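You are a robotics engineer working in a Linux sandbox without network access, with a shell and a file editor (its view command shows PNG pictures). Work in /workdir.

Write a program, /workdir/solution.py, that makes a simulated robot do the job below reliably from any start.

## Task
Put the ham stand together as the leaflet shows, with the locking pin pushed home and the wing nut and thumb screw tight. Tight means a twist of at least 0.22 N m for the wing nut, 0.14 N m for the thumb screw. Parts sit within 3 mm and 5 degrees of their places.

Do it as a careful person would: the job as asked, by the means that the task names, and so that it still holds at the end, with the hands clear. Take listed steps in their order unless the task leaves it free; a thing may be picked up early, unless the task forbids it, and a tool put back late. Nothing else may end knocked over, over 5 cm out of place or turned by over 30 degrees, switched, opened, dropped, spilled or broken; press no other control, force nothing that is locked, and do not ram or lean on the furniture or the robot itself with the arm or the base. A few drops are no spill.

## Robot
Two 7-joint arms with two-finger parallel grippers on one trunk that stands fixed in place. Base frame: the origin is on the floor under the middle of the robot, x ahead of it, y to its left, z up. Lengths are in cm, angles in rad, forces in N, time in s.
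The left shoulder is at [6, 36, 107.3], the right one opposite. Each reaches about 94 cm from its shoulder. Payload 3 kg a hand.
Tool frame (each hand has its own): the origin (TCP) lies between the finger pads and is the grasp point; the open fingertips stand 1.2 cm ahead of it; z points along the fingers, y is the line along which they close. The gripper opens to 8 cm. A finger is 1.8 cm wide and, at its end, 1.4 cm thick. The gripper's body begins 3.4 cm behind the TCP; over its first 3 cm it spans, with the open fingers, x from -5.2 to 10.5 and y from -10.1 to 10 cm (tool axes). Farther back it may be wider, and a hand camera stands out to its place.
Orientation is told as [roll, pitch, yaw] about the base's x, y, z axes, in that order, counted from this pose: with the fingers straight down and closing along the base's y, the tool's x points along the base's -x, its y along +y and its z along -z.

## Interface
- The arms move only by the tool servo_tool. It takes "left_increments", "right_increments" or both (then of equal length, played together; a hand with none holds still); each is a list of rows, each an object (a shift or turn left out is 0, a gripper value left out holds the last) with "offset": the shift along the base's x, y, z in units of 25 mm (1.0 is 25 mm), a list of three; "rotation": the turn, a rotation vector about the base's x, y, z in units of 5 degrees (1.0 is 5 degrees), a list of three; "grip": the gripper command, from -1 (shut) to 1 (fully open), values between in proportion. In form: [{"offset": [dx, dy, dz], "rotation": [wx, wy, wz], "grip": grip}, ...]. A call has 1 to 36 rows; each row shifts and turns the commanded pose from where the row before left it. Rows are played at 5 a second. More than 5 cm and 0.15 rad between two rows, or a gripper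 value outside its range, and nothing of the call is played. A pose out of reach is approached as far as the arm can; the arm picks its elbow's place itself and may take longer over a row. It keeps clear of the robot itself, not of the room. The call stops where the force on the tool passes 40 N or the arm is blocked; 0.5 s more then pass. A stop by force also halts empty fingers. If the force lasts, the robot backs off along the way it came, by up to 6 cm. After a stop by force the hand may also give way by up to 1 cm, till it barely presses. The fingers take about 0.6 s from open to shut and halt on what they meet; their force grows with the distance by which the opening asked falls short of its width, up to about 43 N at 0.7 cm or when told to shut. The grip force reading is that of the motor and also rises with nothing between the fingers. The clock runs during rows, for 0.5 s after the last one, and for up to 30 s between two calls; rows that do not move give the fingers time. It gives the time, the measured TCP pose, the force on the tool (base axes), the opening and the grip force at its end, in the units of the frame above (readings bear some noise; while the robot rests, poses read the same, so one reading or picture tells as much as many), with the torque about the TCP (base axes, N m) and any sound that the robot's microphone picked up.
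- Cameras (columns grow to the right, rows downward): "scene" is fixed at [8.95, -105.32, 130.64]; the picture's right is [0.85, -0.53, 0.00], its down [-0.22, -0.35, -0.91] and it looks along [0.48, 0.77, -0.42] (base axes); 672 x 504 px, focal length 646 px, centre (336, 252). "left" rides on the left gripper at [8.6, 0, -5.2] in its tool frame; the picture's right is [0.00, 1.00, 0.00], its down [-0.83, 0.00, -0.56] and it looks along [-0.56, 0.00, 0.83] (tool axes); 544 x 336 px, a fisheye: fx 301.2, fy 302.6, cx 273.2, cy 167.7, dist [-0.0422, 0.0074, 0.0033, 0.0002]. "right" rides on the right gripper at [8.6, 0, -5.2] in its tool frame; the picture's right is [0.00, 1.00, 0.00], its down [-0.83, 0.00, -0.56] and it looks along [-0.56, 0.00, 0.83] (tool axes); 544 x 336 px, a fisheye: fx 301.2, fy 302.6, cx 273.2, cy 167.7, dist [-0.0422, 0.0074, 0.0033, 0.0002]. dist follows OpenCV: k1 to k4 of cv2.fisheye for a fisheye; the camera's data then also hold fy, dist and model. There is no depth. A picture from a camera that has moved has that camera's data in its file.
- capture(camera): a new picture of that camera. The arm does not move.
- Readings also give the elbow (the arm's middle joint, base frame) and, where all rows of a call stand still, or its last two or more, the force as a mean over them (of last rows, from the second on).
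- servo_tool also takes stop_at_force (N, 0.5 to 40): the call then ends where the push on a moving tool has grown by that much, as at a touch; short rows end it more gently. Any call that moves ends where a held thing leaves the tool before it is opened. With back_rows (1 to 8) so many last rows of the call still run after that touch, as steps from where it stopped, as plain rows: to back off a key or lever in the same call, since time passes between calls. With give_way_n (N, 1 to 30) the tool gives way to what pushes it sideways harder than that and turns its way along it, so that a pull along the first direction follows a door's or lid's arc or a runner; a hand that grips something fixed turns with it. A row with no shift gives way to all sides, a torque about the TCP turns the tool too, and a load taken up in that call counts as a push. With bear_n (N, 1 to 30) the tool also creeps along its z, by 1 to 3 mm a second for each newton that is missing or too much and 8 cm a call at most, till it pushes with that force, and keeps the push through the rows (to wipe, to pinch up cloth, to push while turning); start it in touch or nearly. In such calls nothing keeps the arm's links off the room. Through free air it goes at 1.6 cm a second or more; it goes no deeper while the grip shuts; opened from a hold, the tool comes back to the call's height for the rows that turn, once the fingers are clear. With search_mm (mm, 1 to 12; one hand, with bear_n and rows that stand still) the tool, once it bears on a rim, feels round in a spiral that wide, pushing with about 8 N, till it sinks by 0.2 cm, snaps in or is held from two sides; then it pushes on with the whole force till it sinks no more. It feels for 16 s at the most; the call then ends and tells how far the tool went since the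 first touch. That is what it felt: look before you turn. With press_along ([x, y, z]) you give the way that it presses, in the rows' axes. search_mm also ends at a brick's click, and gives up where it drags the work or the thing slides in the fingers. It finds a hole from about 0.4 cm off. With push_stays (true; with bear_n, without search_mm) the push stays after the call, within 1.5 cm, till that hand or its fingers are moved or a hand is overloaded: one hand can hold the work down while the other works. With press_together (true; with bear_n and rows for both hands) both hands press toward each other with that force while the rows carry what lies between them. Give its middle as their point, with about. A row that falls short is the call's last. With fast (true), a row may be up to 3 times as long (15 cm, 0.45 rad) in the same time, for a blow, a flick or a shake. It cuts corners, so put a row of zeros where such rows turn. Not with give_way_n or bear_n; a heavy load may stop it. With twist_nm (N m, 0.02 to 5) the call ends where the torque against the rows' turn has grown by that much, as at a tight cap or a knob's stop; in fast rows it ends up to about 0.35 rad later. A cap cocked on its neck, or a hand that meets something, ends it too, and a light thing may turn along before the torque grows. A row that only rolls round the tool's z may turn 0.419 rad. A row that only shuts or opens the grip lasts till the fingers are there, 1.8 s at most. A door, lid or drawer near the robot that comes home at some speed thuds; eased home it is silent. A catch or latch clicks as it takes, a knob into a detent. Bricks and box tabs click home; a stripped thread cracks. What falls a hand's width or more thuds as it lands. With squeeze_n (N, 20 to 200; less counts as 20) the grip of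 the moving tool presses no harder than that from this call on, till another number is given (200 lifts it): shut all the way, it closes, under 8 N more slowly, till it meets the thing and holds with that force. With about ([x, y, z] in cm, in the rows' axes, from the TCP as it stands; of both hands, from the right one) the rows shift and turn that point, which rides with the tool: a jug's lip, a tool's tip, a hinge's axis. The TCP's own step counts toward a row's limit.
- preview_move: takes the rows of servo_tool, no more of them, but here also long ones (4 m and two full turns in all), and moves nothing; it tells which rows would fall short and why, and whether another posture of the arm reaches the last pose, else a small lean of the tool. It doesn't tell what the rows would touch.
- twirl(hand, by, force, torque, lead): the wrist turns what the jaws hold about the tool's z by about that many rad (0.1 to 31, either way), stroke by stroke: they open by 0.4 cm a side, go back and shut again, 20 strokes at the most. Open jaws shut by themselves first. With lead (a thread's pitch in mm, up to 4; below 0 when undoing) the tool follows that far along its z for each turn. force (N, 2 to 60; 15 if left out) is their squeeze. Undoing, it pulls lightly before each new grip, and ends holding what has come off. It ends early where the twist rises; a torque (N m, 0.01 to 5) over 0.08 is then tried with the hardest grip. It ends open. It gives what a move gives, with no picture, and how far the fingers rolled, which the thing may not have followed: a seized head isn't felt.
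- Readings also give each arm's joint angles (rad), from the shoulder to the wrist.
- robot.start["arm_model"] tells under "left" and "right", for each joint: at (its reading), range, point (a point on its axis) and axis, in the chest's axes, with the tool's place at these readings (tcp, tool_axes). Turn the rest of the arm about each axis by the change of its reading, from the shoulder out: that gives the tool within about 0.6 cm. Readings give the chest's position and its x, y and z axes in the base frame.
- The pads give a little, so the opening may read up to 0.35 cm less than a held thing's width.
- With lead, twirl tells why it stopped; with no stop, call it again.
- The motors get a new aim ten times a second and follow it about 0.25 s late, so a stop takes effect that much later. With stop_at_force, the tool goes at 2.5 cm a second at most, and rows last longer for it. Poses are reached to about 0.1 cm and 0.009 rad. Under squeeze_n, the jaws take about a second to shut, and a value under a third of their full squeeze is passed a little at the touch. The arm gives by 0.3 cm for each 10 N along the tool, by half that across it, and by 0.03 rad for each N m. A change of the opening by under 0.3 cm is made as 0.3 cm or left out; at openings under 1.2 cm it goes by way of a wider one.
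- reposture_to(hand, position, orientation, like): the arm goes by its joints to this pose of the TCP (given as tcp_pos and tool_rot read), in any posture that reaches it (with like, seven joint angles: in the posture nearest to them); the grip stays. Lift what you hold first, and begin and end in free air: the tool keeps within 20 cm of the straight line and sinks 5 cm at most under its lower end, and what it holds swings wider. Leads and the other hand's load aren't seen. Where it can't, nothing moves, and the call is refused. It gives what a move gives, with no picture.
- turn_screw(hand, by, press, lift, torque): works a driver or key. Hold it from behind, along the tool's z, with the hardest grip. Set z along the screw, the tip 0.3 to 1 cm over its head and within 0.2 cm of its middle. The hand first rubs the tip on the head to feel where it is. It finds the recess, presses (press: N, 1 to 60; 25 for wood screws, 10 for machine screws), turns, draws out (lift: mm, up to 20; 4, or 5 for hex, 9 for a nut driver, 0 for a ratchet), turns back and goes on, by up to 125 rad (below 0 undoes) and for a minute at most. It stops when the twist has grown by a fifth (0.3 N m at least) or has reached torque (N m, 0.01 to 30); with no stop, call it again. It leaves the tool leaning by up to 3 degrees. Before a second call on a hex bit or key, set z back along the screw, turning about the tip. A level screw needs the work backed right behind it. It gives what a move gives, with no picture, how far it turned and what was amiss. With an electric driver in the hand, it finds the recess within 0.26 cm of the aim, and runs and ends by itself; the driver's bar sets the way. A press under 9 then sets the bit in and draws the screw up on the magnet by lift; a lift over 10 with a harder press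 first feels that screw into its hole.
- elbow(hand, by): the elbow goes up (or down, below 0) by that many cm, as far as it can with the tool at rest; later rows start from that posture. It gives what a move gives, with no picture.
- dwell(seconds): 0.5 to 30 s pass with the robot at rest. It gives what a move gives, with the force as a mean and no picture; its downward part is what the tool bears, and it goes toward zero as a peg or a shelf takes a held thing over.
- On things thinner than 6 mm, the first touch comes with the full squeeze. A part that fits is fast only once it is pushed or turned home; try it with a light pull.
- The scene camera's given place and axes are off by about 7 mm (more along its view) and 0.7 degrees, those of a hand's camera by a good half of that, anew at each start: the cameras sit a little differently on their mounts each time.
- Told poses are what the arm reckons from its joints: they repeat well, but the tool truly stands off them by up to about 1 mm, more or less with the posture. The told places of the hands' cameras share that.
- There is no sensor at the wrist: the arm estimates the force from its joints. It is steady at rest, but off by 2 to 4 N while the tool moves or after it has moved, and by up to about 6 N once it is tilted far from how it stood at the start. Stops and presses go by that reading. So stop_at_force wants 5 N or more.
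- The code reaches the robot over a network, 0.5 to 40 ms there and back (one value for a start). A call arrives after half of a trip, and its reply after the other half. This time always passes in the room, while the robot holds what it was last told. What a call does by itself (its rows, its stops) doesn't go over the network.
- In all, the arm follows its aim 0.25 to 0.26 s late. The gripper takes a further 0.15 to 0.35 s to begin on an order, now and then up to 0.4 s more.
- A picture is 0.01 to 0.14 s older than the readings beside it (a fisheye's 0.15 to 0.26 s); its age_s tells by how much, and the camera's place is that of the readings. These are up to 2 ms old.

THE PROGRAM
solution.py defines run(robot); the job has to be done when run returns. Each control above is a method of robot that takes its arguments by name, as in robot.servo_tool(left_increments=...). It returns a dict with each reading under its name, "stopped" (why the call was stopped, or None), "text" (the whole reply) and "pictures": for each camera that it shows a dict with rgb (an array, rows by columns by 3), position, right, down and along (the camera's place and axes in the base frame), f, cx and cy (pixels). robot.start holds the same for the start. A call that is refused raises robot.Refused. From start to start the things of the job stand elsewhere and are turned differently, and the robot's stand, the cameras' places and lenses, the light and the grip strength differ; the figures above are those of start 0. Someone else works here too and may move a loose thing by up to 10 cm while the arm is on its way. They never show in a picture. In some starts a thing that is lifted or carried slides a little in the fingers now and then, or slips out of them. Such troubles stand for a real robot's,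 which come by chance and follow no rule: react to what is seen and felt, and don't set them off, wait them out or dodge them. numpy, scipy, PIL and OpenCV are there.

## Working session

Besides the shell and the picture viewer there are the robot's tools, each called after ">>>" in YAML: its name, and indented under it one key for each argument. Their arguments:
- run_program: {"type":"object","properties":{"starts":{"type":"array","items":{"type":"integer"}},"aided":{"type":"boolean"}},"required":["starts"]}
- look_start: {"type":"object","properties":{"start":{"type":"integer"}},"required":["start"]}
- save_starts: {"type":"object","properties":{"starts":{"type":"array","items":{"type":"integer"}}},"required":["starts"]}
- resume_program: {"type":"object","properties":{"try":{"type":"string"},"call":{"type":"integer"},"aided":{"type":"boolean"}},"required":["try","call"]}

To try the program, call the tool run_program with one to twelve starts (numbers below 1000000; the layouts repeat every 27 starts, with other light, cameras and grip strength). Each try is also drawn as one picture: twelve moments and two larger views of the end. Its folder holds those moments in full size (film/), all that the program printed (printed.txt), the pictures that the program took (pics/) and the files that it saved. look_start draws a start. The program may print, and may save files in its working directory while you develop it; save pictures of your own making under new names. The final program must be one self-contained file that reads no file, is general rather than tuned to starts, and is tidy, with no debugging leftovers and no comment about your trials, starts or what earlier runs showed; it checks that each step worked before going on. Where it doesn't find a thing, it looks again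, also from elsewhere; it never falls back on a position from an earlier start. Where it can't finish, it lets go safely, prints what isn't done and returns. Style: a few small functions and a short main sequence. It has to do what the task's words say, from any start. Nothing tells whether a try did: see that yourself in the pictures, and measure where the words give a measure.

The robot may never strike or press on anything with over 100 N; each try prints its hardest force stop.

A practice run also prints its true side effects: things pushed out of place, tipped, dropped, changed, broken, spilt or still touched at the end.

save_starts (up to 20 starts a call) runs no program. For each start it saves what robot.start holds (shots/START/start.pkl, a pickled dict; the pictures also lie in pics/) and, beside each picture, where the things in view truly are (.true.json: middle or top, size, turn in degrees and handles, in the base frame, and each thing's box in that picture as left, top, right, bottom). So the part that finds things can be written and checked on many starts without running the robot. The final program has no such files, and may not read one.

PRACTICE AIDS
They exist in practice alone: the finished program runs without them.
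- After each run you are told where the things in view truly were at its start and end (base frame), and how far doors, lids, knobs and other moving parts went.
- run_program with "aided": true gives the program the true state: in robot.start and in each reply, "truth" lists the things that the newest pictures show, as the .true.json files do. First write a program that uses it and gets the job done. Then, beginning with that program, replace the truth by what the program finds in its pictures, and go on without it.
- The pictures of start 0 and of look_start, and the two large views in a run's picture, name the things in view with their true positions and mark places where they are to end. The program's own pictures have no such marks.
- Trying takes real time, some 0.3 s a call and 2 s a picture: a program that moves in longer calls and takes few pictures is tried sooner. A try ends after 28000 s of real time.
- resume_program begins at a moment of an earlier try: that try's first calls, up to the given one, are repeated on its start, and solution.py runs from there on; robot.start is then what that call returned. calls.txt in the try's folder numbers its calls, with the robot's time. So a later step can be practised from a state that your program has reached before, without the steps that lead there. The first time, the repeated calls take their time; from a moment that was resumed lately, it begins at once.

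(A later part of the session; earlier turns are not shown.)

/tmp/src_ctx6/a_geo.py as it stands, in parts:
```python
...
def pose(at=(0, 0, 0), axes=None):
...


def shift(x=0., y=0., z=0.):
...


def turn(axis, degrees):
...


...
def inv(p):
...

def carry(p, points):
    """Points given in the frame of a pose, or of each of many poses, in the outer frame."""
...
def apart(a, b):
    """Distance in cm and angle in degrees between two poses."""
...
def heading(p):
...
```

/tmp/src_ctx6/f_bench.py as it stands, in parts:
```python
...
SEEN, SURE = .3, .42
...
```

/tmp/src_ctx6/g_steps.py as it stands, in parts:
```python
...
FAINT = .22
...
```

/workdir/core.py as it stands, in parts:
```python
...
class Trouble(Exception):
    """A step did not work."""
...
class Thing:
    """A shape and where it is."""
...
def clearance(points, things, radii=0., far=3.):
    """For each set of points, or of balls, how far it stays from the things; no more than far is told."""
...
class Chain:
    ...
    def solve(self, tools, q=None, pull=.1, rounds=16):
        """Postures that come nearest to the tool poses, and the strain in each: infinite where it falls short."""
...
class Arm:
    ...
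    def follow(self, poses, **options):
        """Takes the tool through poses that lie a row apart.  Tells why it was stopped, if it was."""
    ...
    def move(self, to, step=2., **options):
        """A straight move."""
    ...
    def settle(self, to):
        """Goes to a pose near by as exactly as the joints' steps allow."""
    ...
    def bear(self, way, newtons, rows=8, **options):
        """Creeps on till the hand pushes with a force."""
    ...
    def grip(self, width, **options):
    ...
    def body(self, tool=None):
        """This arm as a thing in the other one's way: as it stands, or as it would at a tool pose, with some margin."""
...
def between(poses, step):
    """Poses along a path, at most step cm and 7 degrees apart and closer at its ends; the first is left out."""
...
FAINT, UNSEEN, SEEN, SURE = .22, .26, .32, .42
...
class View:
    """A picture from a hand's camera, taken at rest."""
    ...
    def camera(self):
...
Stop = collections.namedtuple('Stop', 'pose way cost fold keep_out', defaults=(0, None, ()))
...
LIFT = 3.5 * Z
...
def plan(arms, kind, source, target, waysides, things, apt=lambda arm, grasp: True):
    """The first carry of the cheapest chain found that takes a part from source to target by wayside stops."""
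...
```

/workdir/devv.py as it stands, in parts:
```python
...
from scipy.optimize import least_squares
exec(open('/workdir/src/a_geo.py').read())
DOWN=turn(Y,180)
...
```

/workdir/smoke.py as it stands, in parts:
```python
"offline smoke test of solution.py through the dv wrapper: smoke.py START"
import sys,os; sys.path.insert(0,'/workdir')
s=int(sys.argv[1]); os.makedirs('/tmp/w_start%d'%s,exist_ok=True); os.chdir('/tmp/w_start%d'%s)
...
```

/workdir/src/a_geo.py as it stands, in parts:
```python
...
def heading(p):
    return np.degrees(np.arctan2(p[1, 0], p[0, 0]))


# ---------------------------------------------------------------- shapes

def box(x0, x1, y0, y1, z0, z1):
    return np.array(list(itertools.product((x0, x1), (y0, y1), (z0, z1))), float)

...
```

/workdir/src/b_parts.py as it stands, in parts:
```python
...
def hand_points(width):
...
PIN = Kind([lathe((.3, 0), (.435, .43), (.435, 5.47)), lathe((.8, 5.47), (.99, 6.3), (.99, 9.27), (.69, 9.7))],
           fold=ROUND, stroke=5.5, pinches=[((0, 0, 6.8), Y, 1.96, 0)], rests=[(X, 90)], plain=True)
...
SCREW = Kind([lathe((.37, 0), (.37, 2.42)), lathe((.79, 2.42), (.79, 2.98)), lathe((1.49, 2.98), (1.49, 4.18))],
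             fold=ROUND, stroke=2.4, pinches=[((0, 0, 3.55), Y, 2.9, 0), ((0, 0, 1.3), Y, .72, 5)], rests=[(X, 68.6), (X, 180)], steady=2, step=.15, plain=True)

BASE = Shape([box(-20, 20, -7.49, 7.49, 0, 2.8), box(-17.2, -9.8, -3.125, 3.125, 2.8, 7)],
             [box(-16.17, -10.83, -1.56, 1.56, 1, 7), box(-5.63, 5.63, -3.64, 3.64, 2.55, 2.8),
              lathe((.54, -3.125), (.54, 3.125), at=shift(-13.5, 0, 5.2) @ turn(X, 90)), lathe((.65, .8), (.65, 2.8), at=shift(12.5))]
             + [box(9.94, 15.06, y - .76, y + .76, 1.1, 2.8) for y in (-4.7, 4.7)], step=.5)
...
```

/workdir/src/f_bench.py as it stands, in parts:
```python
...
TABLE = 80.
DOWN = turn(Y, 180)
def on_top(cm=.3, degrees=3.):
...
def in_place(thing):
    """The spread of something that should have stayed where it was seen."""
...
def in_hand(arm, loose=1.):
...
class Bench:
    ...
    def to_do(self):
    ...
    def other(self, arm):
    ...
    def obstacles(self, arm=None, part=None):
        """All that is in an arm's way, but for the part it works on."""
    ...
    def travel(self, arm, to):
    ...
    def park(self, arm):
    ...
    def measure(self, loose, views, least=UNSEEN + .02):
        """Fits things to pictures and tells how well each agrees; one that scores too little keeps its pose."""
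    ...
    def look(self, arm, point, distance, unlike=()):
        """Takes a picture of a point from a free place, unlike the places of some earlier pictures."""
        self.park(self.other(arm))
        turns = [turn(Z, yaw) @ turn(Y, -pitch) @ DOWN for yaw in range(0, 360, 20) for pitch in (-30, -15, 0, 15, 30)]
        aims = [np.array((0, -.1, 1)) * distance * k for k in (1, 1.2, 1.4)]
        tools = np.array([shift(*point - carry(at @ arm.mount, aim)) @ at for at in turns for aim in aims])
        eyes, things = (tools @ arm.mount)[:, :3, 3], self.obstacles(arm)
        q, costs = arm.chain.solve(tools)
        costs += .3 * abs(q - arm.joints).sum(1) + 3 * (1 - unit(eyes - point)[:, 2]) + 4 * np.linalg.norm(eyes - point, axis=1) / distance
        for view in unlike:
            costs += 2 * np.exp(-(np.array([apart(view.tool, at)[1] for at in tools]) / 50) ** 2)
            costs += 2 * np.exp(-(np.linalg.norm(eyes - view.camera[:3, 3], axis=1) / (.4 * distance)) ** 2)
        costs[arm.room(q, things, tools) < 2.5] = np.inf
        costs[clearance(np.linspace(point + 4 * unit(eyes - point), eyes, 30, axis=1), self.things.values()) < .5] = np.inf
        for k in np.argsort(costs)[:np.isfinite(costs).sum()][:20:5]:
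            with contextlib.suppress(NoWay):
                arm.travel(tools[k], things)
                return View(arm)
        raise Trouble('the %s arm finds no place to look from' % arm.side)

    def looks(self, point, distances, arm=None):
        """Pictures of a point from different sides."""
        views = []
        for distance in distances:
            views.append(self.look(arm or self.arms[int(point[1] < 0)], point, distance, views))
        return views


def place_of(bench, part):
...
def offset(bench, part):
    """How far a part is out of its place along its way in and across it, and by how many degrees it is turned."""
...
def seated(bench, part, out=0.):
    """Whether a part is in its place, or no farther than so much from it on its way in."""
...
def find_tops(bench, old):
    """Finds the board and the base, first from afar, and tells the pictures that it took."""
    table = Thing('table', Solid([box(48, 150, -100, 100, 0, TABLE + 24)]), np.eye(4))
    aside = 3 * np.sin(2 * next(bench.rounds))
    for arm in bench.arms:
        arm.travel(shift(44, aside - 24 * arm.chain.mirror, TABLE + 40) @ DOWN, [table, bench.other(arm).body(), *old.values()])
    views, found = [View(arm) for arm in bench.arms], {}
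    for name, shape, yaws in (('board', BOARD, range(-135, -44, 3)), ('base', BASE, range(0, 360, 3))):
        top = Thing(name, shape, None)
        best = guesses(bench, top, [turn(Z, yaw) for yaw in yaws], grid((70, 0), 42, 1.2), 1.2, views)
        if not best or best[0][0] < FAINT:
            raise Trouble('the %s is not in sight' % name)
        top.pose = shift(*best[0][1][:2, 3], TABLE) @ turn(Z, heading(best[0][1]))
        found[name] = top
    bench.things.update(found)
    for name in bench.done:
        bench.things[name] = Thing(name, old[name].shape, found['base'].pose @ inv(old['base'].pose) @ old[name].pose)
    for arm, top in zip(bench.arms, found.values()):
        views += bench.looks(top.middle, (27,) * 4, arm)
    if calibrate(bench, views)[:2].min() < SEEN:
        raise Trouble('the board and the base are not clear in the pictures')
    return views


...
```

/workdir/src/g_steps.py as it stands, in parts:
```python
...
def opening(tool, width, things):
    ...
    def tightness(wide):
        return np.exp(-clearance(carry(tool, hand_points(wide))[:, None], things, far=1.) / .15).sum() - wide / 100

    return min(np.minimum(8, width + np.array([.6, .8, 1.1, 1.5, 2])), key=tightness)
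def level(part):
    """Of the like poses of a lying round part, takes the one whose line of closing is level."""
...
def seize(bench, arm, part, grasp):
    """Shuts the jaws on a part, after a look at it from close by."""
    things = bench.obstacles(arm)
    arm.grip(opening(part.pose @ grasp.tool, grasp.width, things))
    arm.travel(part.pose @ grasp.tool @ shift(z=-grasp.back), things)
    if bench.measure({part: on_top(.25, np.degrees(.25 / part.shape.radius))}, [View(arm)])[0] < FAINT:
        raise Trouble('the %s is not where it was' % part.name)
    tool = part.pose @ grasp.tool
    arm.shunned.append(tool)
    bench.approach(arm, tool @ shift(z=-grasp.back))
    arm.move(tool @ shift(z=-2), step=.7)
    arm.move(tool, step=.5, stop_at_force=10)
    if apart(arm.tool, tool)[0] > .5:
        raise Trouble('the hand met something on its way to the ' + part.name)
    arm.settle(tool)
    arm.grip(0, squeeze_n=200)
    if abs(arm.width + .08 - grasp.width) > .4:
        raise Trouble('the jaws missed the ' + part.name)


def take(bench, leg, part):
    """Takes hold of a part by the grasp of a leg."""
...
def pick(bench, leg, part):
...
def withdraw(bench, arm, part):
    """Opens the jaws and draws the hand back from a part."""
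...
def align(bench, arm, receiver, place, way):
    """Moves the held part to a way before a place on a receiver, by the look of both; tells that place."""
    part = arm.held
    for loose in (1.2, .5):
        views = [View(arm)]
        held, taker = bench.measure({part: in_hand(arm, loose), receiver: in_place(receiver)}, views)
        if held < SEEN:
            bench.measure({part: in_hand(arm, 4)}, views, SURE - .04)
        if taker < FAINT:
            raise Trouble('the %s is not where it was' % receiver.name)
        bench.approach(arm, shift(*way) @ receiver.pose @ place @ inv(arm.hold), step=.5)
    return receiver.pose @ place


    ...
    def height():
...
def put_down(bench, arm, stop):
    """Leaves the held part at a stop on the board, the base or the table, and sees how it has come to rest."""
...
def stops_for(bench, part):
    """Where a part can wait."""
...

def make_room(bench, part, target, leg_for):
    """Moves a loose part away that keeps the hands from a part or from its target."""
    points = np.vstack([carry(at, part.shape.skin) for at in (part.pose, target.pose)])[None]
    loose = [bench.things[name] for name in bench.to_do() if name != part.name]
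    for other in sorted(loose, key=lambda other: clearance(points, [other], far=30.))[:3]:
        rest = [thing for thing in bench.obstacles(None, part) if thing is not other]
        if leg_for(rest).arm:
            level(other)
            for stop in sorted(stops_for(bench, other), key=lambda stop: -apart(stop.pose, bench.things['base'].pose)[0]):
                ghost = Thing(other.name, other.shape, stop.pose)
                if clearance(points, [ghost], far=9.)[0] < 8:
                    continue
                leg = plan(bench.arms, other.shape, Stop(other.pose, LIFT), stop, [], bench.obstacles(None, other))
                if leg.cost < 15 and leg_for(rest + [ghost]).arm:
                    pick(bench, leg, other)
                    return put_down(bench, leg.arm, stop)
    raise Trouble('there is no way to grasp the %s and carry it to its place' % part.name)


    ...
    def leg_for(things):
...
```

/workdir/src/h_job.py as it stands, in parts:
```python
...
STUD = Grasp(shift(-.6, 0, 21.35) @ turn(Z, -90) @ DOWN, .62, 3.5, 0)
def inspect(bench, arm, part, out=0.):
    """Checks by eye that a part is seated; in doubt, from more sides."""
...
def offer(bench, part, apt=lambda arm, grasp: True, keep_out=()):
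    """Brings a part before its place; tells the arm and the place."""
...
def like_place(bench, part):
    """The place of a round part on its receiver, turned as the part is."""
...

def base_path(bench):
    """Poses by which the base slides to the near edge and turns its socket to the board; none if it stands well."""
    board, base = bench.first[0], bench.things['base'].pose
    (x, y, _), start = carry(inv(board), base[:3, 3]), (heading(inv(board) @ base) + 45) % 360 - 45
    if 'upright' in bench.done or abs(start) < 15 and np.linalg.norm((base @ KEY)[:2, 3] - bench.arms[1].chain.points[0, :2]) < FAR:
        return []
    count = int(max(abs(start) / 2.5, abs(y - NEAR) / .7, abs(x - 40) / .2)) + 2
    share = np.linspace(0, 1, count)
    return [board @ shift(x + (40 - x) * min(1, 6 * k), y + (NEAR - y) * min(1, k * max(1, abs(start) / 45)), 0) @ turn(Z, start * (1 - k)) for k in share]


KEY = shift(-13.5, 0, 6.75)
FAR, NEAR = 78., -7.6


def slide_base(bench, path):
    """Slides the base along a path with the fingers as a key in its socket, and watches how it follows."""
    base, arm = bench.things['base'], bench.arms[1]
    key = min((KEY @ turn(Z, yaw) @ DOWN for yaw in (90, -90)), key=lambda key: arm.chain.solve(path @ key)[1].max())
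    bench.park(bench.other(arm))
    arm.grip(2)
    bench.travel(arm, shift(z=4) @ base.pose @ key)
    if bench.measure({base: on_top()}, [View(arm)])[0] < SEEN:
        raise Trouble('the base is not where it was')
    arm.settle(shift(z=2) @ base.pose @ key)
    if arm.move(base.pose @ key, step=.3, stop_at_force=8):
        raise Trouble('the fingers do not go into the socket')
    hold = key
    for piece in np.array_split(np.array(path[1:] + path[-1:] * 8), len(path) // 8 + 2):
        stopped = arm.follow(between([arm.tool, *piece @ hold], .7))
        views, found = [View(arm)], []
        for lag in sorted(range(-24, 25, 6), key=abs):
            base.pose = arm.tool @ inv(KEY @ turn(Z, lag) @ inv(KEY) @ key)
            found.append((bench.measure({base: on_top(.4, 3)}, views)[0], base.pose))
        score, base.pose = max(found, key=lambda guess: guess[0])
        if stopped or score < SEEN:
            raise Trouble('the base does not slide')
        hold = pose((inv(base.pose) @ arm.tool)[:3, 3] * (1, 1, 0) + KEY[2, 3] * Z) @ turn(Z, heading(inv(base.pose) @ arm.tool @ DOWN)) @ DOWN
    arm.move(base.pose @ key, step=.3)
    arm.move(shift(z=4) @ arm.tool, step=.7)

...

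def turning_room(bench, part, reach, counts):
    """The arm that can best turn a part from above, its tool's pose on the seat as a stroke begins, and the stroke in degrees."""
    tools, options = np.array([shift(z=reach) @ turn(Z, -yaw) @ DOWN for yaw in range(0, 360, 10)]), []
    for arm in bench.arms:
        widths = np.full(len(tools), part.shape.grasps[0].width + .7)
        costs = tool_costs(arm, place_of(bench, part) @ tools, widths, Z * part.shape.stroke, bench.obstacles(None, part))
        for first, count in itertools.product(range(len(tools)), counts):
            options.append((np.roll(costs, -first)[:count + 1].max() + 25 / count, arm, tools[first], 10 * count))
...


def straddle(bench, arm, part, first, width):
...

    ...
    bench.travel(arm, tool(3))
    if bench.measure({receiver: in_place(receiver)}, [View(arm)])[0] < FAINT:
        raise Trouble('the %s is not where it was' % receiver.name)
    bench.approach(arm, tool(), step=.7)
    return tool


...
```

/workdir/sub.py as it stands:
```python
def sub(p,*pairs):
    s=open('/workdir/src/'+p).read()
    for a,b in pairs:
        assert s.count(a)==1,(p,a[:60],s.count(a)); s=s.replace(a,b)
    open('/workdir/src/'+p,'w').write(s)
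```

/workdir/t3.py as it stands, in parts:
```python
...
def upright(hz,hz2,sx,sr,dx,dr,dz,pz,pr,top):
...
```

```bash
cd /workdir; cat > /tmp/p.py <<'E'
from sub import sub
sub('b_parts.py',("rests=[(X, 68.6), (X, 180)], steady=2","rests=[(X, 68.6), (X, 180), (X, 96)], steady=2"))
sub('a_geo.py',('''    return np.degrees(np.arctan2(p[1, 0], p[0, 0]))
''','''    return np.degrees(np.arctan2(p[1, 0], p[0, 0]))


def flat(p, height):
    """The pose made level, at a height."""
    return shift(*p[:2, 3], height) @ turn(Z, heading(p))
'''))
sub('f_bench.py',("top.pose = shift(*best[0][1][:2, 3], TABLE) @ turn(Z, heading(best[0][1]))","top.pose = flat(best[0][1], TABLE)"),
('''        """Takes a picture of a point from a free place, unlike the places of some earlier pictures."""
        self.park(self.other(arm))
''','''        """Takes a picture of a point from a free place, unlike the places of some earlier pictures."""
        if not self.other(arm).held:
            self.park(self.other(arm))
'''),
('''    def looks(self, point''','''    def check(self, arm, thing, loose):
        """Refits a thing from where an arm stands; if it is too faint from there, from farther off."""
        here = arm.tool
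        if self.measure({thing: loose}, [View(arm)])[0] < UNSEEN:
            if self.measure({thing: loose}, self.looks(thing.middle, (16 + thing.shape.radius,) * 2, arm))[0] < UNSEEN + .02:
                raise Trouble('the %s is not where it was' % thing.name)
            self.travel(arm, here)

    def looks(self, point'''))
sub('g_steps.py',("""        return np.exp(-clearance(carry(tool, hand_points(wide))[:, None], things, far=1.) / .15).sum() - wide / 100
""","""        rooms = [clearance(carry(tool, hand_points(wide))[None], [thing], far=1.)[0] for thing in things] + [(wide - width) / 2 - .1]
        return np.exp(-np.array(rooms) / .15).sum() - wide / 100
"""),
("""    if bench.measure({part: on_top(.25, np.degrees(.25 / part.shape.radius))}, [View(arm)])[0] < FAINT:
        raise Trouble('the %s is not where it was' % part.name)
""","""    bench.check(arm, part, on_top(.25, np.degrees(.25 / part.shape.radius)))
"""),
("""        held, taker = bench.measure({part: in_hand(arm, loose), receiver: in_place(receiver)}, views)
""","""        steep = max(.1, -views[0].camera[2, 2])
        held, taker = bench.measure({part: in_hand(arm, loose), receiver: steep * in_place(receiver)}, views)
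"""),
('''def make_room(bench, part, target, leg_for):''','''def move_aside(bench, part, suits):
    """Takes a loose part to a stop far from the base where it suits; tells whether there is one."""
    level(part)
    for stop in sorted(stops_for(bench, part), key=lambda stop: -apart(stop.pose, bench.things['base'].pose)[0]):
        leg = plan(bench.arms, part.shape, Stop(part.pose, LIFT), stop, [], bench.obstacles(None, part))
        if leg.cost < 15 and suits(Thing(part.name, part.shape, stop.pose)):
            pick(bench, leg, part)
            put_down(bench, leg.arm, stop)
            return True
    return False


def make_room(bench, part, target, leg_for):'''),
("""        if leg_for(rest).arm:
            level(other)
            for stop in sorted(stops_for(bench, other), key=lambda stop: -apart(stop.pose, bench.things['base'].pose)[0]):
                ghost = Thing(other.name, other.shape, stop.pose)
                if clearance(points, [ghost], far=9.)[0] < 8:
                    continue
                leg = plan(bench.arms, other.shape, Stop(other.pose, LIFT), stop, [], bench.obstacles(None, other))
                if leg.cost < 15 and leg_for(rest + [ghost]).arm:
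                    pick(bench, leg, other)
                    return put_down(bench, leg.arm, stop)
""","""        if leg_for(rest).arm and move_aside(bench, other, lambda ghost: clearance(points, [ghost], far=9.)[0] > 8 and leg_for(rest + [ghost]).arm):
            return
"""))
s=open('src/h_job.py').read()
a=s.index('def base_path'); b=s.index('def turning_room')
s=s[:a]+'''def base_path(bench):
    """Poses by which the base slides to the near edge and turns its socket to the board; none if it stands well."""
    base = bench.things['base'].pose
    board = flat(bench.first[0], base[2, 3])
    (x, y, _), start = carry(inv(board), base[:3, 3]), (heading(inv(board) @ base) + 45) % 360 - 45
    if 'upright' in bench.done or abs(start) < 15 and np.linalg.norm((base @ KEY)[:2, 3] - bench.arms[1].chain.points[0, :2]) < FAR:
        return []
    count = int(max(abs(start) / 2.5, abs(y - NEAR) / .7, abs(x - 40) / .2)) + 2
    return [board @ shift(x + (40 - x) * min(1, 6 * k), y + (NEAR - y) * min(1, k * max(1, abs(start) / 45))) @ turn(Z, start * (1 - k))
            for k in np.linspace(0, 1, count)]


KEY = shift(-13.5, 0, 6.75)
FAR, NEAR = 78., -7.6


def slide_base(bench, path):
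    """Slides the base along a path with the right fingers as a key in its socket; the left camera sees how it follows."""
    base, (watcher, arm) = bench.things['base'], bench.arms
    swept = [Thing('base', BASE, at) for at in path[1:]]
    for part in [bench.things[name] for name in bench.to_do()]:
        if clearance(carry(part.pose, part.shape.skin)[None], swept)[0] < .5 and clearance(carry(part.pose, part.shape.skin)[None], [base])[0] > .3:
            move_aside(bench, part, lambda ghost: clearance(carry(ghost.pose, ghost.shape.skin)[None], swept)[0] > 2)
    hold = key = min((KEY @ turn(Z, yaw) @ DOWN for yaw in (90, -90)), key=lambda key: arm.chain.solve(path @ key)[1].max())
    bench.park(arm)
    bench.travel(watcher, bench.first[0] @ shift(-2, -14, 34) @ DOWN)
    arm.grip(2)
    bench.travel(arm, shift(z=4) @ base.pose @ key)
    bench.check(arm, base, on_top())
    arm.move(shift(z=2) @ base.pose @ key, step=.5)
    try:
        if arm.move(base.pose @ key, step=.3, stop_at_force=8):
            raise Trouble('the fingers do not go into the socket')
        for piece in np.array_split(np.array(path[1:] + path[-1:] * 8), len(path) // 8 + 2):
            stopped = arm.follow(between([arm.tool, *piece @ hold], .7))
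            views, found = [View(watcher)], []
            for lag in range(-20, 21, 8):
                base.pose = flat(arm.tool @ inv(KEY @ turn(Z, lag) @ inv(KEY) @ key), base.pose[2, 3])
                found.append((bench.measure({base: on_top(.7, 3)}, views)[0], base.pose))
            score, base.pose = max(found, key=lambda guess: guess[0])
            if stopped or score < SEEN:
                raise Trouble('the base does not slide')
            hold = flat(inv(base.pose) @ arm.tool @ DOWN, KEY[2, 3]) @ DOWN
        arm.move(base.pose @ key, step=.3)
    finally:
        arm.move(shift(z=4) @ arm.tool, step=.7)


def push_home(bench, arm, pin, tries):
    """Pushes the held pin along its hole, ever harder; where it meets the rim, it tries again a little aside."""
    base, place = bench.things['base'], like_place(bench, pin)
    for aside in tries:
        if aside is not None:
            arm.settle(base.pose @ shift(*aside) @ place @ shift(z=PIN.stroke + .5) @ inv(arm.hold))
        for force in (10, 16, 22, 29):
            arm.bear(-place_of(bench, pin)[:3, 2], force, rows=20 if .5 < offset(bench, pin)[0] < 5 or force == 10 else 8)
        if offset(bench, pin)[0] < 4.5:
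            return
    arm.move(base.pose @ place @ shift(z=PIN.stroke + 1.5) @ inv(arm.hold), step=.3)
    raise Trouble('the pin does not go in')


def lock(bench, pin):
    """Pushes the pin home with the left hand while the right one holds the stand down by the upright's stud."""
    if seated(bench, pin):
        return
    (arm, helper), upright = bench.arms, bench.things['upright']
    keep_out, tries = [helper.body(upright.pose @ STUD.tool)], [0 * X, Z / 4, -Z / 4, X / 4, -X / 4]
    if seated(bench, pin, PIN.stroke - 1):
        level(pin)
        leg = plan([arm], PIN, Stop(pin.pose, Z / 10), Stop(place_of(bench, pin), Z / 10), [], bench.obstacles(None, pin) + keep_out)
        if not leg.arm:
            raise Trouble('there is no way to grasp the pin')
        take(bench, leg, pin)
        tries = [None]
    else:
        offer(bench, pin, lambda hand, _: hand is arm, keep_out)
    seize(bench, helper, upright, STUD)
    helper.bear(-Z, 26, rows=10, push_stays=True)
    push_home(bench, arm, pin, tries)
    withdraw(bench, arm, pin)
    withdraw(bench, helper, upright)
    inspect(bench, helper, pin)


'''+s[b:]
open('src/h_job.py','w').write(s)
sub('h_job.py',("""    if bench.measure({receiver: in_place(receiver)}, [View(arm)])[0] < FAINT:
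        raise Trouble('the %s is not where it was' % receiver.name)
""","""    bench.check(arm, receiver, in_place(receiver))
"""))
E
python /tmp/p.py; python build.py; export OMP_NUM_THREADS=1; (timeout 500 python smoke.py 1 > /tmp/s1.txt 2>&1; timeout 200 python smoke.py 2 > /tmp/s2.txt 2>&1) & (timeout 500 python smoke.py 10 > /tmp/s10.txt 2>&1;timeout 200 python smoke.py 0 > /tmp/s0.txt 2>&1); wait; tail -n 20 /tmp/s0.txt /tmp/s1.txt /tmp/s2.txt /tmp/s10.txt; grep -h " pick" /tmp/w_start{0,1,10}/trace.txt
```

```text
==> /tmp/s0.txt <==
156 thumb screw the thumb screw does not take
173 clock 0 real 19

==> /tmp/s1.txt <==
22 base [ 58.5 -33.4  80. ] -90.34519711724396
140 clock 0 real 15

==> /tmp/s2.txt <==
43 base [ 59.4 -17.9  80. ] -89.93654965085855
45 clock 0 real 1

==> /tmp/s10.txt <==
140 thumb screw the thumb screw does not take
157 clock 0 real 24
   0    0    1   pick upright left cost 0.6 w3.00 at [-1.   0.  19.2] z [ 0.  0. -1.] to [63. -0. 81.]
  26    0    5   pick pin left cost 8.2 w1.96 at [0.35 0.   7.  ] z [-0.87  0.   -0.5 ] to [65.  0. 85.]
  66    0    7   pick collar left cost 0.6 w2.20 at [3.05 0.   7.1 ] z [ 0.  0. -1.] to [ 63.  -2. 101.]
  92    0    9   pick thumb screw left cost 0.7 w2.90 at [0.   0.   3.95] z [ 0.  0. -1.] to [ 63.  -6. 107.]
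  22    0    2   pick upright left cost 0.8 w3.00 at [ 0.9   0.   19.19] z [ 0.26  0.   -0.97] to [ 59. -20.  81.]
  48    0    6   pick pin left cost 8.4 w1.96 at [0.35 0.   7.  ] z [-0.87  0.   -0.5 ] to [ 61. -20.  85.]
  88    0    8   pick collar right cost 0.6 w2.20 at [3.05 0.   7.1 ] z [ 0.  0. -1.] to [ 59. -22. 101.]
 114    0   13   pick washer right cost 4.0 w2.45 at [0.   0.   1.05] z [ 0.  0. -1.] to [ 59. -19. 102.]
   0    0    2   pick upright left cost 0.8 w3.00 at [ 0.9   0.   19.19] z [ 0.26  0.   -0.97] to [73. -2. 81.]
  26    0    3   pick collar left cost 1.4 w2.20 at [ 3.05 -0.1   7.09] z [ 0.    0.26 -0.97] to [ 73.  -4. 101.]
  51    0   12   pick thumb screw right cost 18.1 w0.72 at [-0.68  0.    1.48] z [ 0.97  0.   -0.26] to [ 68. -25.  83.]
  77    0   15   pick thumb screw right cost 2.1 w2.90 at [0.   0.   3.95] z [ 0.  0. -1.] to [ 73.  -7. 107.]
```

```bash
cd /workdir
mkdir -p /tmp/off; rm -rf /tmp/off/*; cp core.py harness.py fake.py lay.py t15.py /tmp/off/; sed -i "s#sys.path.insert(0,'/workdir')##" /tmp/off/harness.py; cd /tmp/off; OMP_NUM_THREADS=1 FAR=99 nohup nice -n 10 python t15.py all $(seq 0 26) > /tmp/off/far99.txt 2>&1 &
sleep 1; echo started
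```

```text
started
```

>>> run_program:
  starts: [0,1,2,10]
  aided: true

```text
start 0: the program ran to its end; ended at 385 s after 225 calls; force stops 4, the hardest at 55 N; side effects: none; picture: runs/031_start0/film.png
truly, at the start (base frame, cm): ham stand base middle [63.9, -13.6, 83.5], turned -86.0 degrees; upright arm middle [75.0, 37.1, 92.4], turned -90.0 degrees; locking pin middle [60.6, 22.0, 83.2], turned -90.0 degrees; cradle block middle [76.4, 22.5, 83.6], turned -90.0 degrees; cradle block middle [76.4, 14.5, 83.6], turned -90.0 degrees; steel spike middle [69.5, 12.5, 82.9], turned -90.0 degrees; drip dish middle [58.7, 37.5, 82.4], turned -90.0 degrees; hoof collar middle [67.0, 31.5, 85.3], turned -90.0 degrees; brass washer middle [58.5, 16.2, 82.4], turned -90.0 degrees; wing nut middle [71.7, 20.2, 82.1], turned 88.0 degrees; thumb screw middle [63.0, 12.5, 82.5], turned -90.0 degrees; ham stand parts board middle [66.5, 27.0, 81.7], turned -90.0 degrees; coffee pot middle [64.0, 58.0, 90.0], turned -40.0 degrees
truly, at the end (base frame, cm): ham stand base middle [64.3, -13.5, 83.5], turned -87.0 degrees; upright arm middle [63.8, -2.4, 92.0], turned -87.0 degrees; locking pin middle [60.8, 22.0, 83.2], turned -89.0 degrees; cradle block middle [76.4, 22.5, 83.6], turned -90.0 degrees; cradle block middle [76.4, 14.5, 83.6], turned -90.0 degrees; drip dish middle [58.7, 37.5, 82.4], turned -90.0 degrees; hoof collar middle [63.7, 8.3, 85.5], turned 179.0 degrees; brass washer middle [58.5, 16.3, 82.4], turned -90.0 degrees; wing nut middle [71.7, 20.2, 82.1], turned 88.0 degrees; thumb screw middle [60.6, 5.3, 88.6], turned -89.0 degrees; coffee pot middle [64.0, 58.0, 90.0], turned -40.0 degrees; leaflet middle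 [67.8, -60.2, 93.3], turned -93.0 degrees
112 pin the pin does not go in
214 thumb screw the collar is not where it was
225 clock 384 real 607

start 1: the program ran to its end; ended at 258 s after 168 calls; force stops 1, the hardest at 40 N; side effects: none; picture: runs/031_start1/film.png
truly, at the start (base frame, cm): ham stand base middle [69.8, -33.8, 83.5], turned -92.0 degrees; upright arm middle [75.0, 17.1, 92.4], turned -90.0 degrees; locking pin middle [60.6, 2.0, 83.2], turned -90.0 degrees; cradle block middle [76.4, 2.5, 83.6], turned -90.0 degrees; cradle block middle [76.4, -5.5, 83.6], turned -90.0 degrees; steel spike middle [69.5, -7.5, 82.9], turned -90.0 degrees; drip dish middle [57.4, 10.4, 82.4], turned 94.0 degrees; hoof collar middle [67.0, 11.5, 85.3], turned -90.0 degrees; brass washer middle [58.5, -3.8, 82.4], turned -90.0 degrees; wing nut middle [69.7, 19.9, 82.1], turned 5.0 degrees; thumb screw middle [63.0, -7.5, 82.5], turned -90.0 degrees; ham stand parts board middle [66.5, 7.0, 81.7], turned -90.0 degrees; coffee pot middle [64.0, 38.0, 90.0], turned -40.0 degrees
truly, at the end (base frame, cm): ham stand base middle [58.8, -33.5, 83.5], turned -90.0 degrees; upright arm middle [58.8, -22.3, 92.0], turned -90.0 degrees; locking pin middle [56.3, -20.0, 85.2], turned -89.0 degrees; cradle block middle [76.3, 2.5, 83.6], turned -90.0 degrees; cradle block middle [76.3, -5.5, 83.6], turned -90.0 degrees; steel spike middle [69.4, -7.5, 82.9], turned -90.0 degrees; drip dish middle [57.4, 10.5, 82.4], turned 94.0 degrees; hoof collar middle [58.8, -22.3, 104.9], turned -90.0 degrees; brass washer middle [58.8, -19.4, 101.7], turned 34.0 degrees; wing nut middle [69.7, 19.9, 82.1], turned 4.0 degrees; thumb screw middle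 [62.9, -7.5, 82.5], turned -90.0 degrees; coffee pot middle [64.0, 38.0, 90.0], turned -40.0 degrees
22 base [ 58.6 -33.3  80. ] -89.51942185392016
168 clock 258 real 383

start 2: the program ran to its end; ended at 53 s after 31 calls; force stops 1, the hardest at 40 N; side effects: none; picture: runs/031_start2/film.png
truly, at the start (base frame, cm): ham stand base middle [67.2, -17.8, 83.5], turned 92.0 degrees; upright arm middle [77.9, 29.6, 92.4], turned 104.0 degrees; locking pin middle [60.7, 17.0, 83.2], turned -90.0 degrees; cradle block middle [76.4, 17.5, 83.6], turned -90.0 degrees; cradle block middle [76.4, 9.5, 83.6], turned -90.0 degrees; steel spike middle [69.5, 7.5, 82.9], turned -90.0 degrees; drip dish middle [58.7, 32.5, 82.4], turned -90.0 degrees; hoof collar middle [67.0, 26.5, 85.3], turned -90.0 degrees; brass washer middle [58.5, 11.2, 82.4], turned -90.0 degrees; wing nut middle [52.9, 11.0, 81.1], turned -179.0 degrees; thumb screw middle [63.0, 7.5, 82.5], turned -90.0 degrees; coffee pot middle [64.0, 53.0, 90.0], turned -40.0 degrees; ball of churro dough middle [85.8, -29.7, 82.2], turned 180.0 degrees; ham stand parts board middle [66.5, 22.0, 81.7], turned -90.0 degrees; small clay dish middle [90.0, -10.0, 81.8], turned 180.0 degrees; ball of churro dough middle [93.0, -29.8, 82.3], turned -180.0 degrees
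truly, at the end (base frame, cm): ham stand base middle [59.2, -18.2, 83.3], turned -12.0 degrees; upright arm middle [77.9, 29.6, 92.4], turned 104.0 degrees; locking pin middle [60.7, 17.0, 83.2], turned -90.0 degrees; cradle block middle [76.4, 17.5, 83.6], turned -90.0 degrees; cradle block middle [76.4, 9.5, 83.6], turned -90.0 degrees; steel spike middle [69.5, 7.5, 82.9], turned -90.0 degrees; drip dish middle [58.7, 32.5, 82.4], turned -90.0 degrees; hoof collar middle [67.0, 26.5, 85.3], turned -90.0 degrees; brass washer middle [58.5, 11.2, 82.4], turned -90.0 degrees; wing nut middle [52.9, 11.0, 81.1], turned -179.0 degrees; thumb screw middle [63.0, 7.5, 82.5], turned -90.0 degrees; ham stand parts board middle [66.5, 22.0, 81.7], turned -90.0 degrees; coffee pot middle [64.0, 53.0, 90.0], turned -40.0 degrees; ball of churro dough middle [85.8, -29.7, 82.2], turned 180.0 degrees
27 the base does not slide
31 clock 53 real 67

start 10: the program ran to its end; ended at 209 s after 119 calls; force stops 0; side effects: none; picture: runs/031_start10/film.png
truly, at the start (base frame, cm): ham stand base middle [72.8, -15.0, 83.5], turned -91.0 degrees; upright arm middle [80.0, 37.1, 92.4], turned -90.0 degrees; locking pin middle [65.7, 22.0, 83.2], turned -90.0 degrees; cradle block middle [81.4, 22.5, 83.6], turned -90.0 degrees; cradle block middle [81.4, 14.5, 83.6], turned -90.0 degrees; steel spike middle [74.5, 12.5, 82.9], turned -90.0 degrees; drip dish middle [63.7, 37.5, 82.4], turned -90.0 degrees; hoof collar middle [72.0, 31.5, 85.3], turned -90.0 degrees; brass washer middle [63.5, 16.2, 82.4], turned -90.0 degrees; wing nut middle [63.0, 27.5, 82.5], turned 0.0 degrees; thumb screw middle [58.0, 7.9, 81.5], turned -147.0 degrees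; ham stand parts board middle [71.5, 27.0, 81.7], turned -90.0 degrees; coffee pot middle [69.0, 58.0, 90.0], turned -40.0 degrees
truly, at the end (base frame, cm): ham stand base middle [72.8, -15.0, 83.5], turned -91.0 degrees; upright arm middle [72.9, -3.9, 92.0], turned -91.0 degrees; locking pin middle [65.7, 22.0, 83.2], turned -90.0 degrees; cradle block middle [81.4, 22.5, 83.6], turned -90.0 degrees; cradle block middle [81.4, 14.5, 83.6], turned -90.0 degrees; steel spike middle [74.5, 12.5, 82.9], turned -90.0 degrees; drip dish middle [63.7, 37.5, 82.4], turned -90.0 degrees; hoof collar middle [72.8, -3.9, 104.9], turned -90.0 degrees; brass washer middle [63.5, 16.2, 82.4], turned -90.0 degrees; wing nut middle [63.0, 27.5, 82.5], turned 0.0 degrees; thumb screw middle [58.1, 8.1, 81.5], turned -161.0 degrees; coffee pot middle [69.0, 58.0, 90.0], turned -40.0 degrees; leaflet middle [69.5, -58.3, 93.3], turned -89.0 degrees
93 thumb screw the thumb screw does not go down
119 clock 209 real 304
```

```bash
cd /workdir; python tv.py 031_start0 31 300 all | grep -v "v1[0-9] "; echo; python tv.py 031_start2 0 200; echo; python tv.py 031_start10 63 200 all
```

```text
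33 inspect v4 upright 0.42 d[0.01 -0.07 0.01] [-0.3 0.1 0.1] e[0 -0.1 0.1]
33 inspect v4 base 0.59 d[-0.03 -0.01 0.01] [-0.1 0 -0.1] e[0 0 0]
33 inspected [0.01 0.11 0.26]
33 INSTALL pin
33 pick pin left cost 8.3 w1.96 at [0.35 0 7.] z [-0.87 0 -0.5] to [65. 0 85.]
37 check v5 pin 0.57 d[-0.03 -0.01 0.04] [0.1 0 0] e[0 0 0.1]
49 pick v6 pin 0.54 d[-0.02 0 -0.02] [0.8 0.5 -0.3] e[0 -0.1 0.1]
49 held 1.88 tilt 30
52 align v7 pin 0.58 d[-0.03 -0.03 0.11] [0.5 -1.5 -0.3] e[-0.2 0 0.1]
52 align v7 base 0.40 d[0.07 0.03 0.01] [0 0 -0.1] e[0 0 0]
55 align v8 pin 0.58 d[0.01 -0.02 0.02] [0.3 -0.2 -0.2] e[-0.1 -0.1 0.2]
55 align v8 base 0.38 d[0.05 0.02 0.01] [0 0 -0.1] e[0.1 0 0.1]
60 check v9 upright 0.49 d[0.04 0.09 -0.03] [0 -0.1 0.2] e[0 0 0.1]
70 bear right 26 [0.06 0.02 -0.03] [0.3 -0.2 0] [[2.1, 1.8, 0.3], [-3.8, -1.0, 25.6]]
72 bear left 10 [0.32 -0.01 -0.01] [-0.1 0.2 -0.1] [[-8.6, 2.2, 0.9], [-3.2, -0.8, 25.1]] [5.69 0.09 0.57]
73 bear left 16 [0 -0.05 -0.01] [0.1 0.1 0.2] [[-16.8, 3.2, 1.2], [-2.9, -1.0, 24.7]] [5.7 0.12 0.56]
74 bear left 22 [0.02 -0.06 -0.03] [-0.2 -0.1 -0.1] [[-21.2, 1.7, 1.0], [-2.4, -0.5, 24.5]] [5.68 0.2 0.54]
75 bear left 29 [0.21 -0.05 -0.02] [0.1 0.3 0] [[-27.9, 1.8, 1.5], [1.3, -0.7, 25.1]] [5.48 0.28 0.77]
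81 bear left 10 [0.51 -0.07 -0.07] [0 0.3 0] [[-11.3, -0.4, -1.1], [0.6, -0.5, 25.6]] [5.44 0.24 0.17]
82 bear left 16 [0.01 -0.05 0] [0 0.1 0] [[-18.4, 1.8, 0.0], [1.2, -0.3, 25.3]] [5.43 0.25 0.23]
83 bear left 22 [0.04 -0.08 0] [0 0 -0.1] [[-21.5, 1.4, 0.2], [1.2, -0.4, 25.2]] [5.4 0.32 0.16]
84 bear left 29 [0.03 -0.06 -0.02] [-0.1 0.1 -0.2] [[-28.9, 1.0, 1.1], [1.8, -0.1, 24.7]] [5.37 0.38 0.3]
90 bear left 10 [0.65 -0.07 -0.12] [0 0.1 -0.1] [[-8.3, 1.7, 0.5], [1.4, -0.6, 25.1]] [5.37 0.38 0.51]
91 bear left 16 [0.01 -0.03 0] [0 0.1 -0.1] [[-16.2, 1.7, 1.7], [2.2, -0.5, 24.7]] [5.36 0.41 0.67]
92 bear left 22 [0.03 -0.08 -0.01] [0 0.1 0] [[-22.4, 2.5, 2.1], [2.3, -0.5, 24.5]] [5.33 0.47 0.73]
93 bear left 29 [0.16 -0.05 0] [0 0.3 -0.1] [[-29.0, 0.6, 0.4], [3.2, -0.9, 26.4]] [5.18 0.54 1.05]
99 bear left 10 [0.84 0.04 0.03] [0.1 0.2 0.1] [[-10.0, 0.2, -0.2], [2.6, -0.7, 26.7]] [5.14 0.28 0.27]
100 bear left 16 [0.01 -0.04 0] [0 0 0.1] [[-15.7, 2.2, -0.1], [2.8, -0.5, 26.4]] [5.13 0.31 0.31]
101 bear left 22 [-0.01 -0.07 0.03] [0 0.1 -0.1] [[-23.7, 2.1, 1.4], [3.4, -0.4, 26.2]] [5.15 0.39 0.38]
102 bear left 29 [0.04 -0.11 -0.03] [0 0.2 -0.2] [[-28.0, 1.0, 0.9], [3.4, -0.3, 25.9]] [5.11 0.53 0.56]
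108 bear left 10 [0.94 -0.03 -0.1] [0.1 0.1 -0.1] [[-10.3, 1.0, -2.1], [2.8, -0.4, 26.4]] [5.08 0.18 0.14]
109 bear left 16 [-0.01 -0.06 0.02] [0 0.1 0.1] [[-16.4, 2.8, 0.4], [3.4, -0.1, 26.0]] [5.09 0.14 0.12]
110 bear left 22 [0.03 -0.07 0.02] [0 0.3 -0.2] [[-21.6, 3.2, -0.4], [3.4, -0.2, 26.0]] [5.07 0.1 0.29]
111 bear left 29 [0.13 -0.08 -0.06] [0 0.1 -0.1] [[-28.7, 2.0, 0.5], [5.6, 0.8, 24.2]] [4.95 0.2 0.44]
112 pin the pin does not go in
112 at run:11 install:1601 lock:1463 push_home:1443
126 bear left 5 [0.09 -0.02 -0.3] [0 -0.4 0] [[-1.0, 0.1, 4.5], [1.6, 0.1, 0.5]] [-1.45 21.91 3.82]
126 lowered [0 0 0] [0 0 0]
132 INSTALL collar
132 pick collar left cost 0.6 w2.20 at [3.05 0 7.1] z [0 0 -1.] to [63. -2. 101.]
149 held 2.19 tilt 0
163 bear left 5 [-0.05 -0.03 -0.07] [0.4 0 -0.1] [[0.8, -1.4, 3.2]] [0.11 0.11 0.29]
163 lowered [0 0 0] [0 0 0]
167 inspected [0.09 0.05 0.31]
167 INSTALL thumb screw
167 pick thumb screw left cost 0.7 w2.90 at [0 0 3.95] z [0 0 -1.] to [64. -5. 107.]
177 check v20 thumb screw 0.34 d[-0.02 -0.04 -0.03] [0.1 0 0.1] e[0 -0.1 0]
190 pick v21 thumb screw 0.27 d[0 0 0] [0 0 0] e[0 -0.1 0]
190 held 2.83 tilt 1
193 align v22 thumb screw 0.54 d[0.01 -0.04 0.11] [-1.2 -0.2 1.9] e[0 0 0.1]
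193 align v22 collar 0.58 d[0.04 0.02 -0.02] [-0.1 -0.1 0] e[0 -0.1 0.2]
196 align v23 thumb screw 0.50 d[-0.01 -0.03 -0.03] [0.5 -0.2 -0.2] e[0 -0.1 0.1]
196 align v23 collar 0.58 d[-0.01 -0.01 -0.01] [0.1 -0.1 0.1] e[0 -0.1 0.1]
200 align v24 thumb screw 0.39 d[0.02 0.16 -0.13] [1.2 0.1 -2.7] e[0 0.2 0]
200 align v24 collar 0.51 d[-0.04 0.02 -0.01] [0.1 0 0] e[-0.1 -0.1 0.1]
203 align v25 thumb screw 0.42 d[0.02 -0.07 0.02] [-2.4 -0.7 1.7] e[0 0.1 0]
203 align v25 collar 0.49 d[0.02 0.01 -0.01] [0 -0.2 -0.1] e[-0.1 -0.1 0.1]
206 bear left 6 [-0.01 -0.02 -1.9] [-0.3 -0.4 -0.5] [[2.0, -0.2, 4.5]] [0.68 0.02 0.49]
208 thread None [0.97 0.03 0.14] [-0.6, -0.3, -1.8]
211 align v26 thumb screw 0.34 d[0.02 0.02 0.02] [2.7 -1. 0.1] e[0 0.2 0]
211 align v26 collar 0.33 d[0.03 0.01 0.06] [-0.3 0.2 0.6] e[0.1 0.2 -0.1]
214 align v27 thumb screw 0.31 d[-0.01 0.02 -0.03] [-0.2 0.8 1.5] e[0 0.2 -0.1]
214 align v27 collar 0.12 d[0 0 0] [0 0 0] e[0.1 0.3 -1.9]
214 align v27 thumb screw 0.29 d[0 0 0] [0 0 0] e[0 0.2 -0.1]
214 thumb screw the collar is not where it was
214 at run:11 install:1601 drive_in:1549 <genexpr>:1549 start_thread:1538 align:1242
217 [217 ] stop@ 32 (left hand): the force on the tool passed its limit at 47 N (the readings are from after the stop); 
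218 [218 ] stop@ 4 (left hand): the force on the tool passed its limit at 47 N (the readings are from after the stop); 
220 [220 ] stop@ 2 (left hand): the force on the tool passed its limit at 55 N (the readings are from after the stop); 
221 [221 ] stop@ 29 (left hand): the force on the tool passed its limit at 40 N (the readings are from after the stop); 
225 clock 384 real 607

11 slide_base v1 base 0.25 d[0 0 0] [0 0 0] e[-3.5 0.3 0]
11 slide_base v1 base 0.28 d[0 0 0] [0 0 0] e[2. -0.6 0]
11 slide_base v1 base 0.22 d[0 0 0] [0 0 0] e[3.7 -1.5 0]
11 slide_base v1 base 0.23 d[0 0 0] [0 0 0] e[5.2 -2.5 0]
14 slide_base v2 base 0.23 d[0 0 0] [0 0 0] e[3. -2.5 0]
14 slide_base v2 base 0.24 d[0 0 0] [0 0 0] e[4.2 -4. 0]
14 slide_base v2 base 0.23 d[0 0 0] [0 0 0] e[5.1 -5.6 0]
17 slide_base v3 base 0.47 d[0.5 -0.17 0.02] [-0.1 0 -3.9] e[-0.1 0.5 0.1]
17 slide_base v3 base 0.46 d[-0.63 1.34 0] [0 0 4.1] e[-0.1 0.5 0.1]
17 slide_base v3 base 0.25 d[0 0 0] [0 0 0] e[1.4 -2.5 0.1]
17 slide_base v3 base 0.25 d[0 0 0] [0 0 0] e[2.1 -4.3 0.1]
17 slide_base v3 base 0.23 d[0 0 0] [0 0 0] e[2.5 -6.1 0.1]
17 slide_base v3 base 0.26 d[0 0 0] [0 0 0] e[2.6 -8. 0.1]
20 slide_base v4 base 0.47 d[0.25 -0.2 -0.02] [0 -0.1 -3.9] e[0.1 0.5 0.2]
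20 slide_base v4 base 0.47 d[-0.13 1.66 0.01] [0.1 0 4.] e[0.1 0.6 0.2]
20 slide_base v4 base 0.27 d[0 0 0] [0 0 0] e[0.3 -3. 0.2]
20 slide_base v4 base 0.26 d[0 0 0] [0 0 0] e[0.2 -4.9 0.2]
20 slide_base v4 base 0.24 d[0 0 0] [0 0 0] e[-0.2 -6.7 0.2]
20 slide_base v4 base 0.26 d[0 0 0] [0 0 0] e[-0.9 -8.5 0.2]
23 slide_base v5 base 0.47 d[0.1 -0.25 -0.05] [0.1 0.1 -4.] e[0.1 0.5 0.2]
23 slide_base v5 base 0.47 d[0.25 1.61 -0.01] [0.2 -0.2 4.4] e[0.1 0.4 0.2]
23 slide_base v5 base 0.24 d[0 0 0] [0 0 0] e[-0.6 -3. 0.2]
23 slide_base v5 base 0.24 d[0 0 0] [0 0 0] e[-1.2 -4.8 0.2]
23 slide_base v5 base 0.23 d[0 0 0] [0 0 0] e[-2.1 -6.4 0.2]
23 slide_base v5 base 0.23 d[0 0 0] [0 0 0] e[-3.3 -7.9 0.2]
24 [24 ] stop@ 5 (right hand): the force on the tool passed its limit at 40 N (the readings are from after the stop); 
26 slide_base v6 base 0.48 d[-0.11 -0.36 0.01] [0.1 0.1 -4.] e[0 0.4 0.2]
26 slide_base v6 base 0.48 d[0.31 1.5 0.02] [0.1 0 4.1] e[0 0.5 0.2]
26 slide_base v6 base 0.24 d[0 0 0] [0 0 0] e[-0.9 -2.8 0.2]
26 slide_base v6 base 0.23 d[0 0 0] [0 0 0] e[-1.9 -4.5 0.2]
26 slide_base v6 base 0.21 d[0 0 0] [0 0 0] e[-3. -6. 0.2]
26 slide_base v6 base 0.21 d[0 0 0] [0 0 0] e[-4.3 -7.3 0.2]
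27 the base does not slide
27 at run:7 slide_base:1425
31 clock 53 real 67

66 check v10 thumb screw 0.40 d[0.03 0.06 -0.01] [0 0 0] e[0 0 0.1]
76 pick v11 thumb screw 0.18 d[0 0 0] [0 0 0] e[0.3 -0.3 0]
76 held 0.6 tilt 20
79 align v12 thumb screw 0.35 d[-0.15 0.2 0.29] [-11.2 -2.8 1.4] e[0 -0.1 0.1]
79 align v12 base 0.55 d[0.1 0.03 0.01] [0 0 0] e[0 0 0]
82 align v13 thumb screw 0.29 d[0.06 -0.06 0.01] [-0.3 0.8 0.5] e[0.1 -0.1 0.1]
82 align v13 base 0.51 d[-0.01 -0.03 0.01] [0 0 -0.1] e[0 -0.1 0.1]
82 align v13 thumb screw 0.30 d[0 0 0] [0 0 0] e[0.1 -0.1 0.1]
90 bear right 5 [-0.01 0.01 -0.02] [0 0 0] [[-0.5, 1.8, 4.8]] [-22.92 18.19 69.01]
91 [91 ] the right tool went since the first touch: [-0.21, 0.07, 0.01]
91 bear right 6 3 [-0.18 0.07 0.01] [0.1 -0.1 -1.2] [[1.9, 0.1, 6.5]] [-22.91 18.18 68.95]
93 thumb screw the thumb screw does not go down
93 at run:11 install:1601 drive_in:1548 offer:1365 fetch:1329 put_down:1277 lower:1268
96 align v14 thumb screw 0.34 d[-0.08 0.08 -0.04] [1.9 -3.1 -1.5] e[0 0 0.1]
96 align v14 board 0.40 d[0.05 0.01 0.02] [0 0 -0.1] e[0 -0.1 0]
99 align v15 thumb screw 0.34 d[-0.01 0 -0.01] [-0.5 0.9 0.2] e[0 0 0.1]
99 align v15 board 0.37 d[-0.08 -0.1 0.02] [-0.1 0.1 -0.1] e[-0.1 -0.2 0]
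104 lowered [0 0 0] [0 0 0]
108 put_down v16 thumb screw 0.35 d[0.18 0.27 -0.07] [-1.2 1.7 1.9] e[0 0 0.1]
118 scrutinize v19 thumb screw 0.43 d[-0.04 -0.02 -0.02] [1.4 -0.9 0] e[0 0 0.1]
118 close thumb screw 0.44 [59.5 6.5 81.7]
119 clock 209 real 304
```

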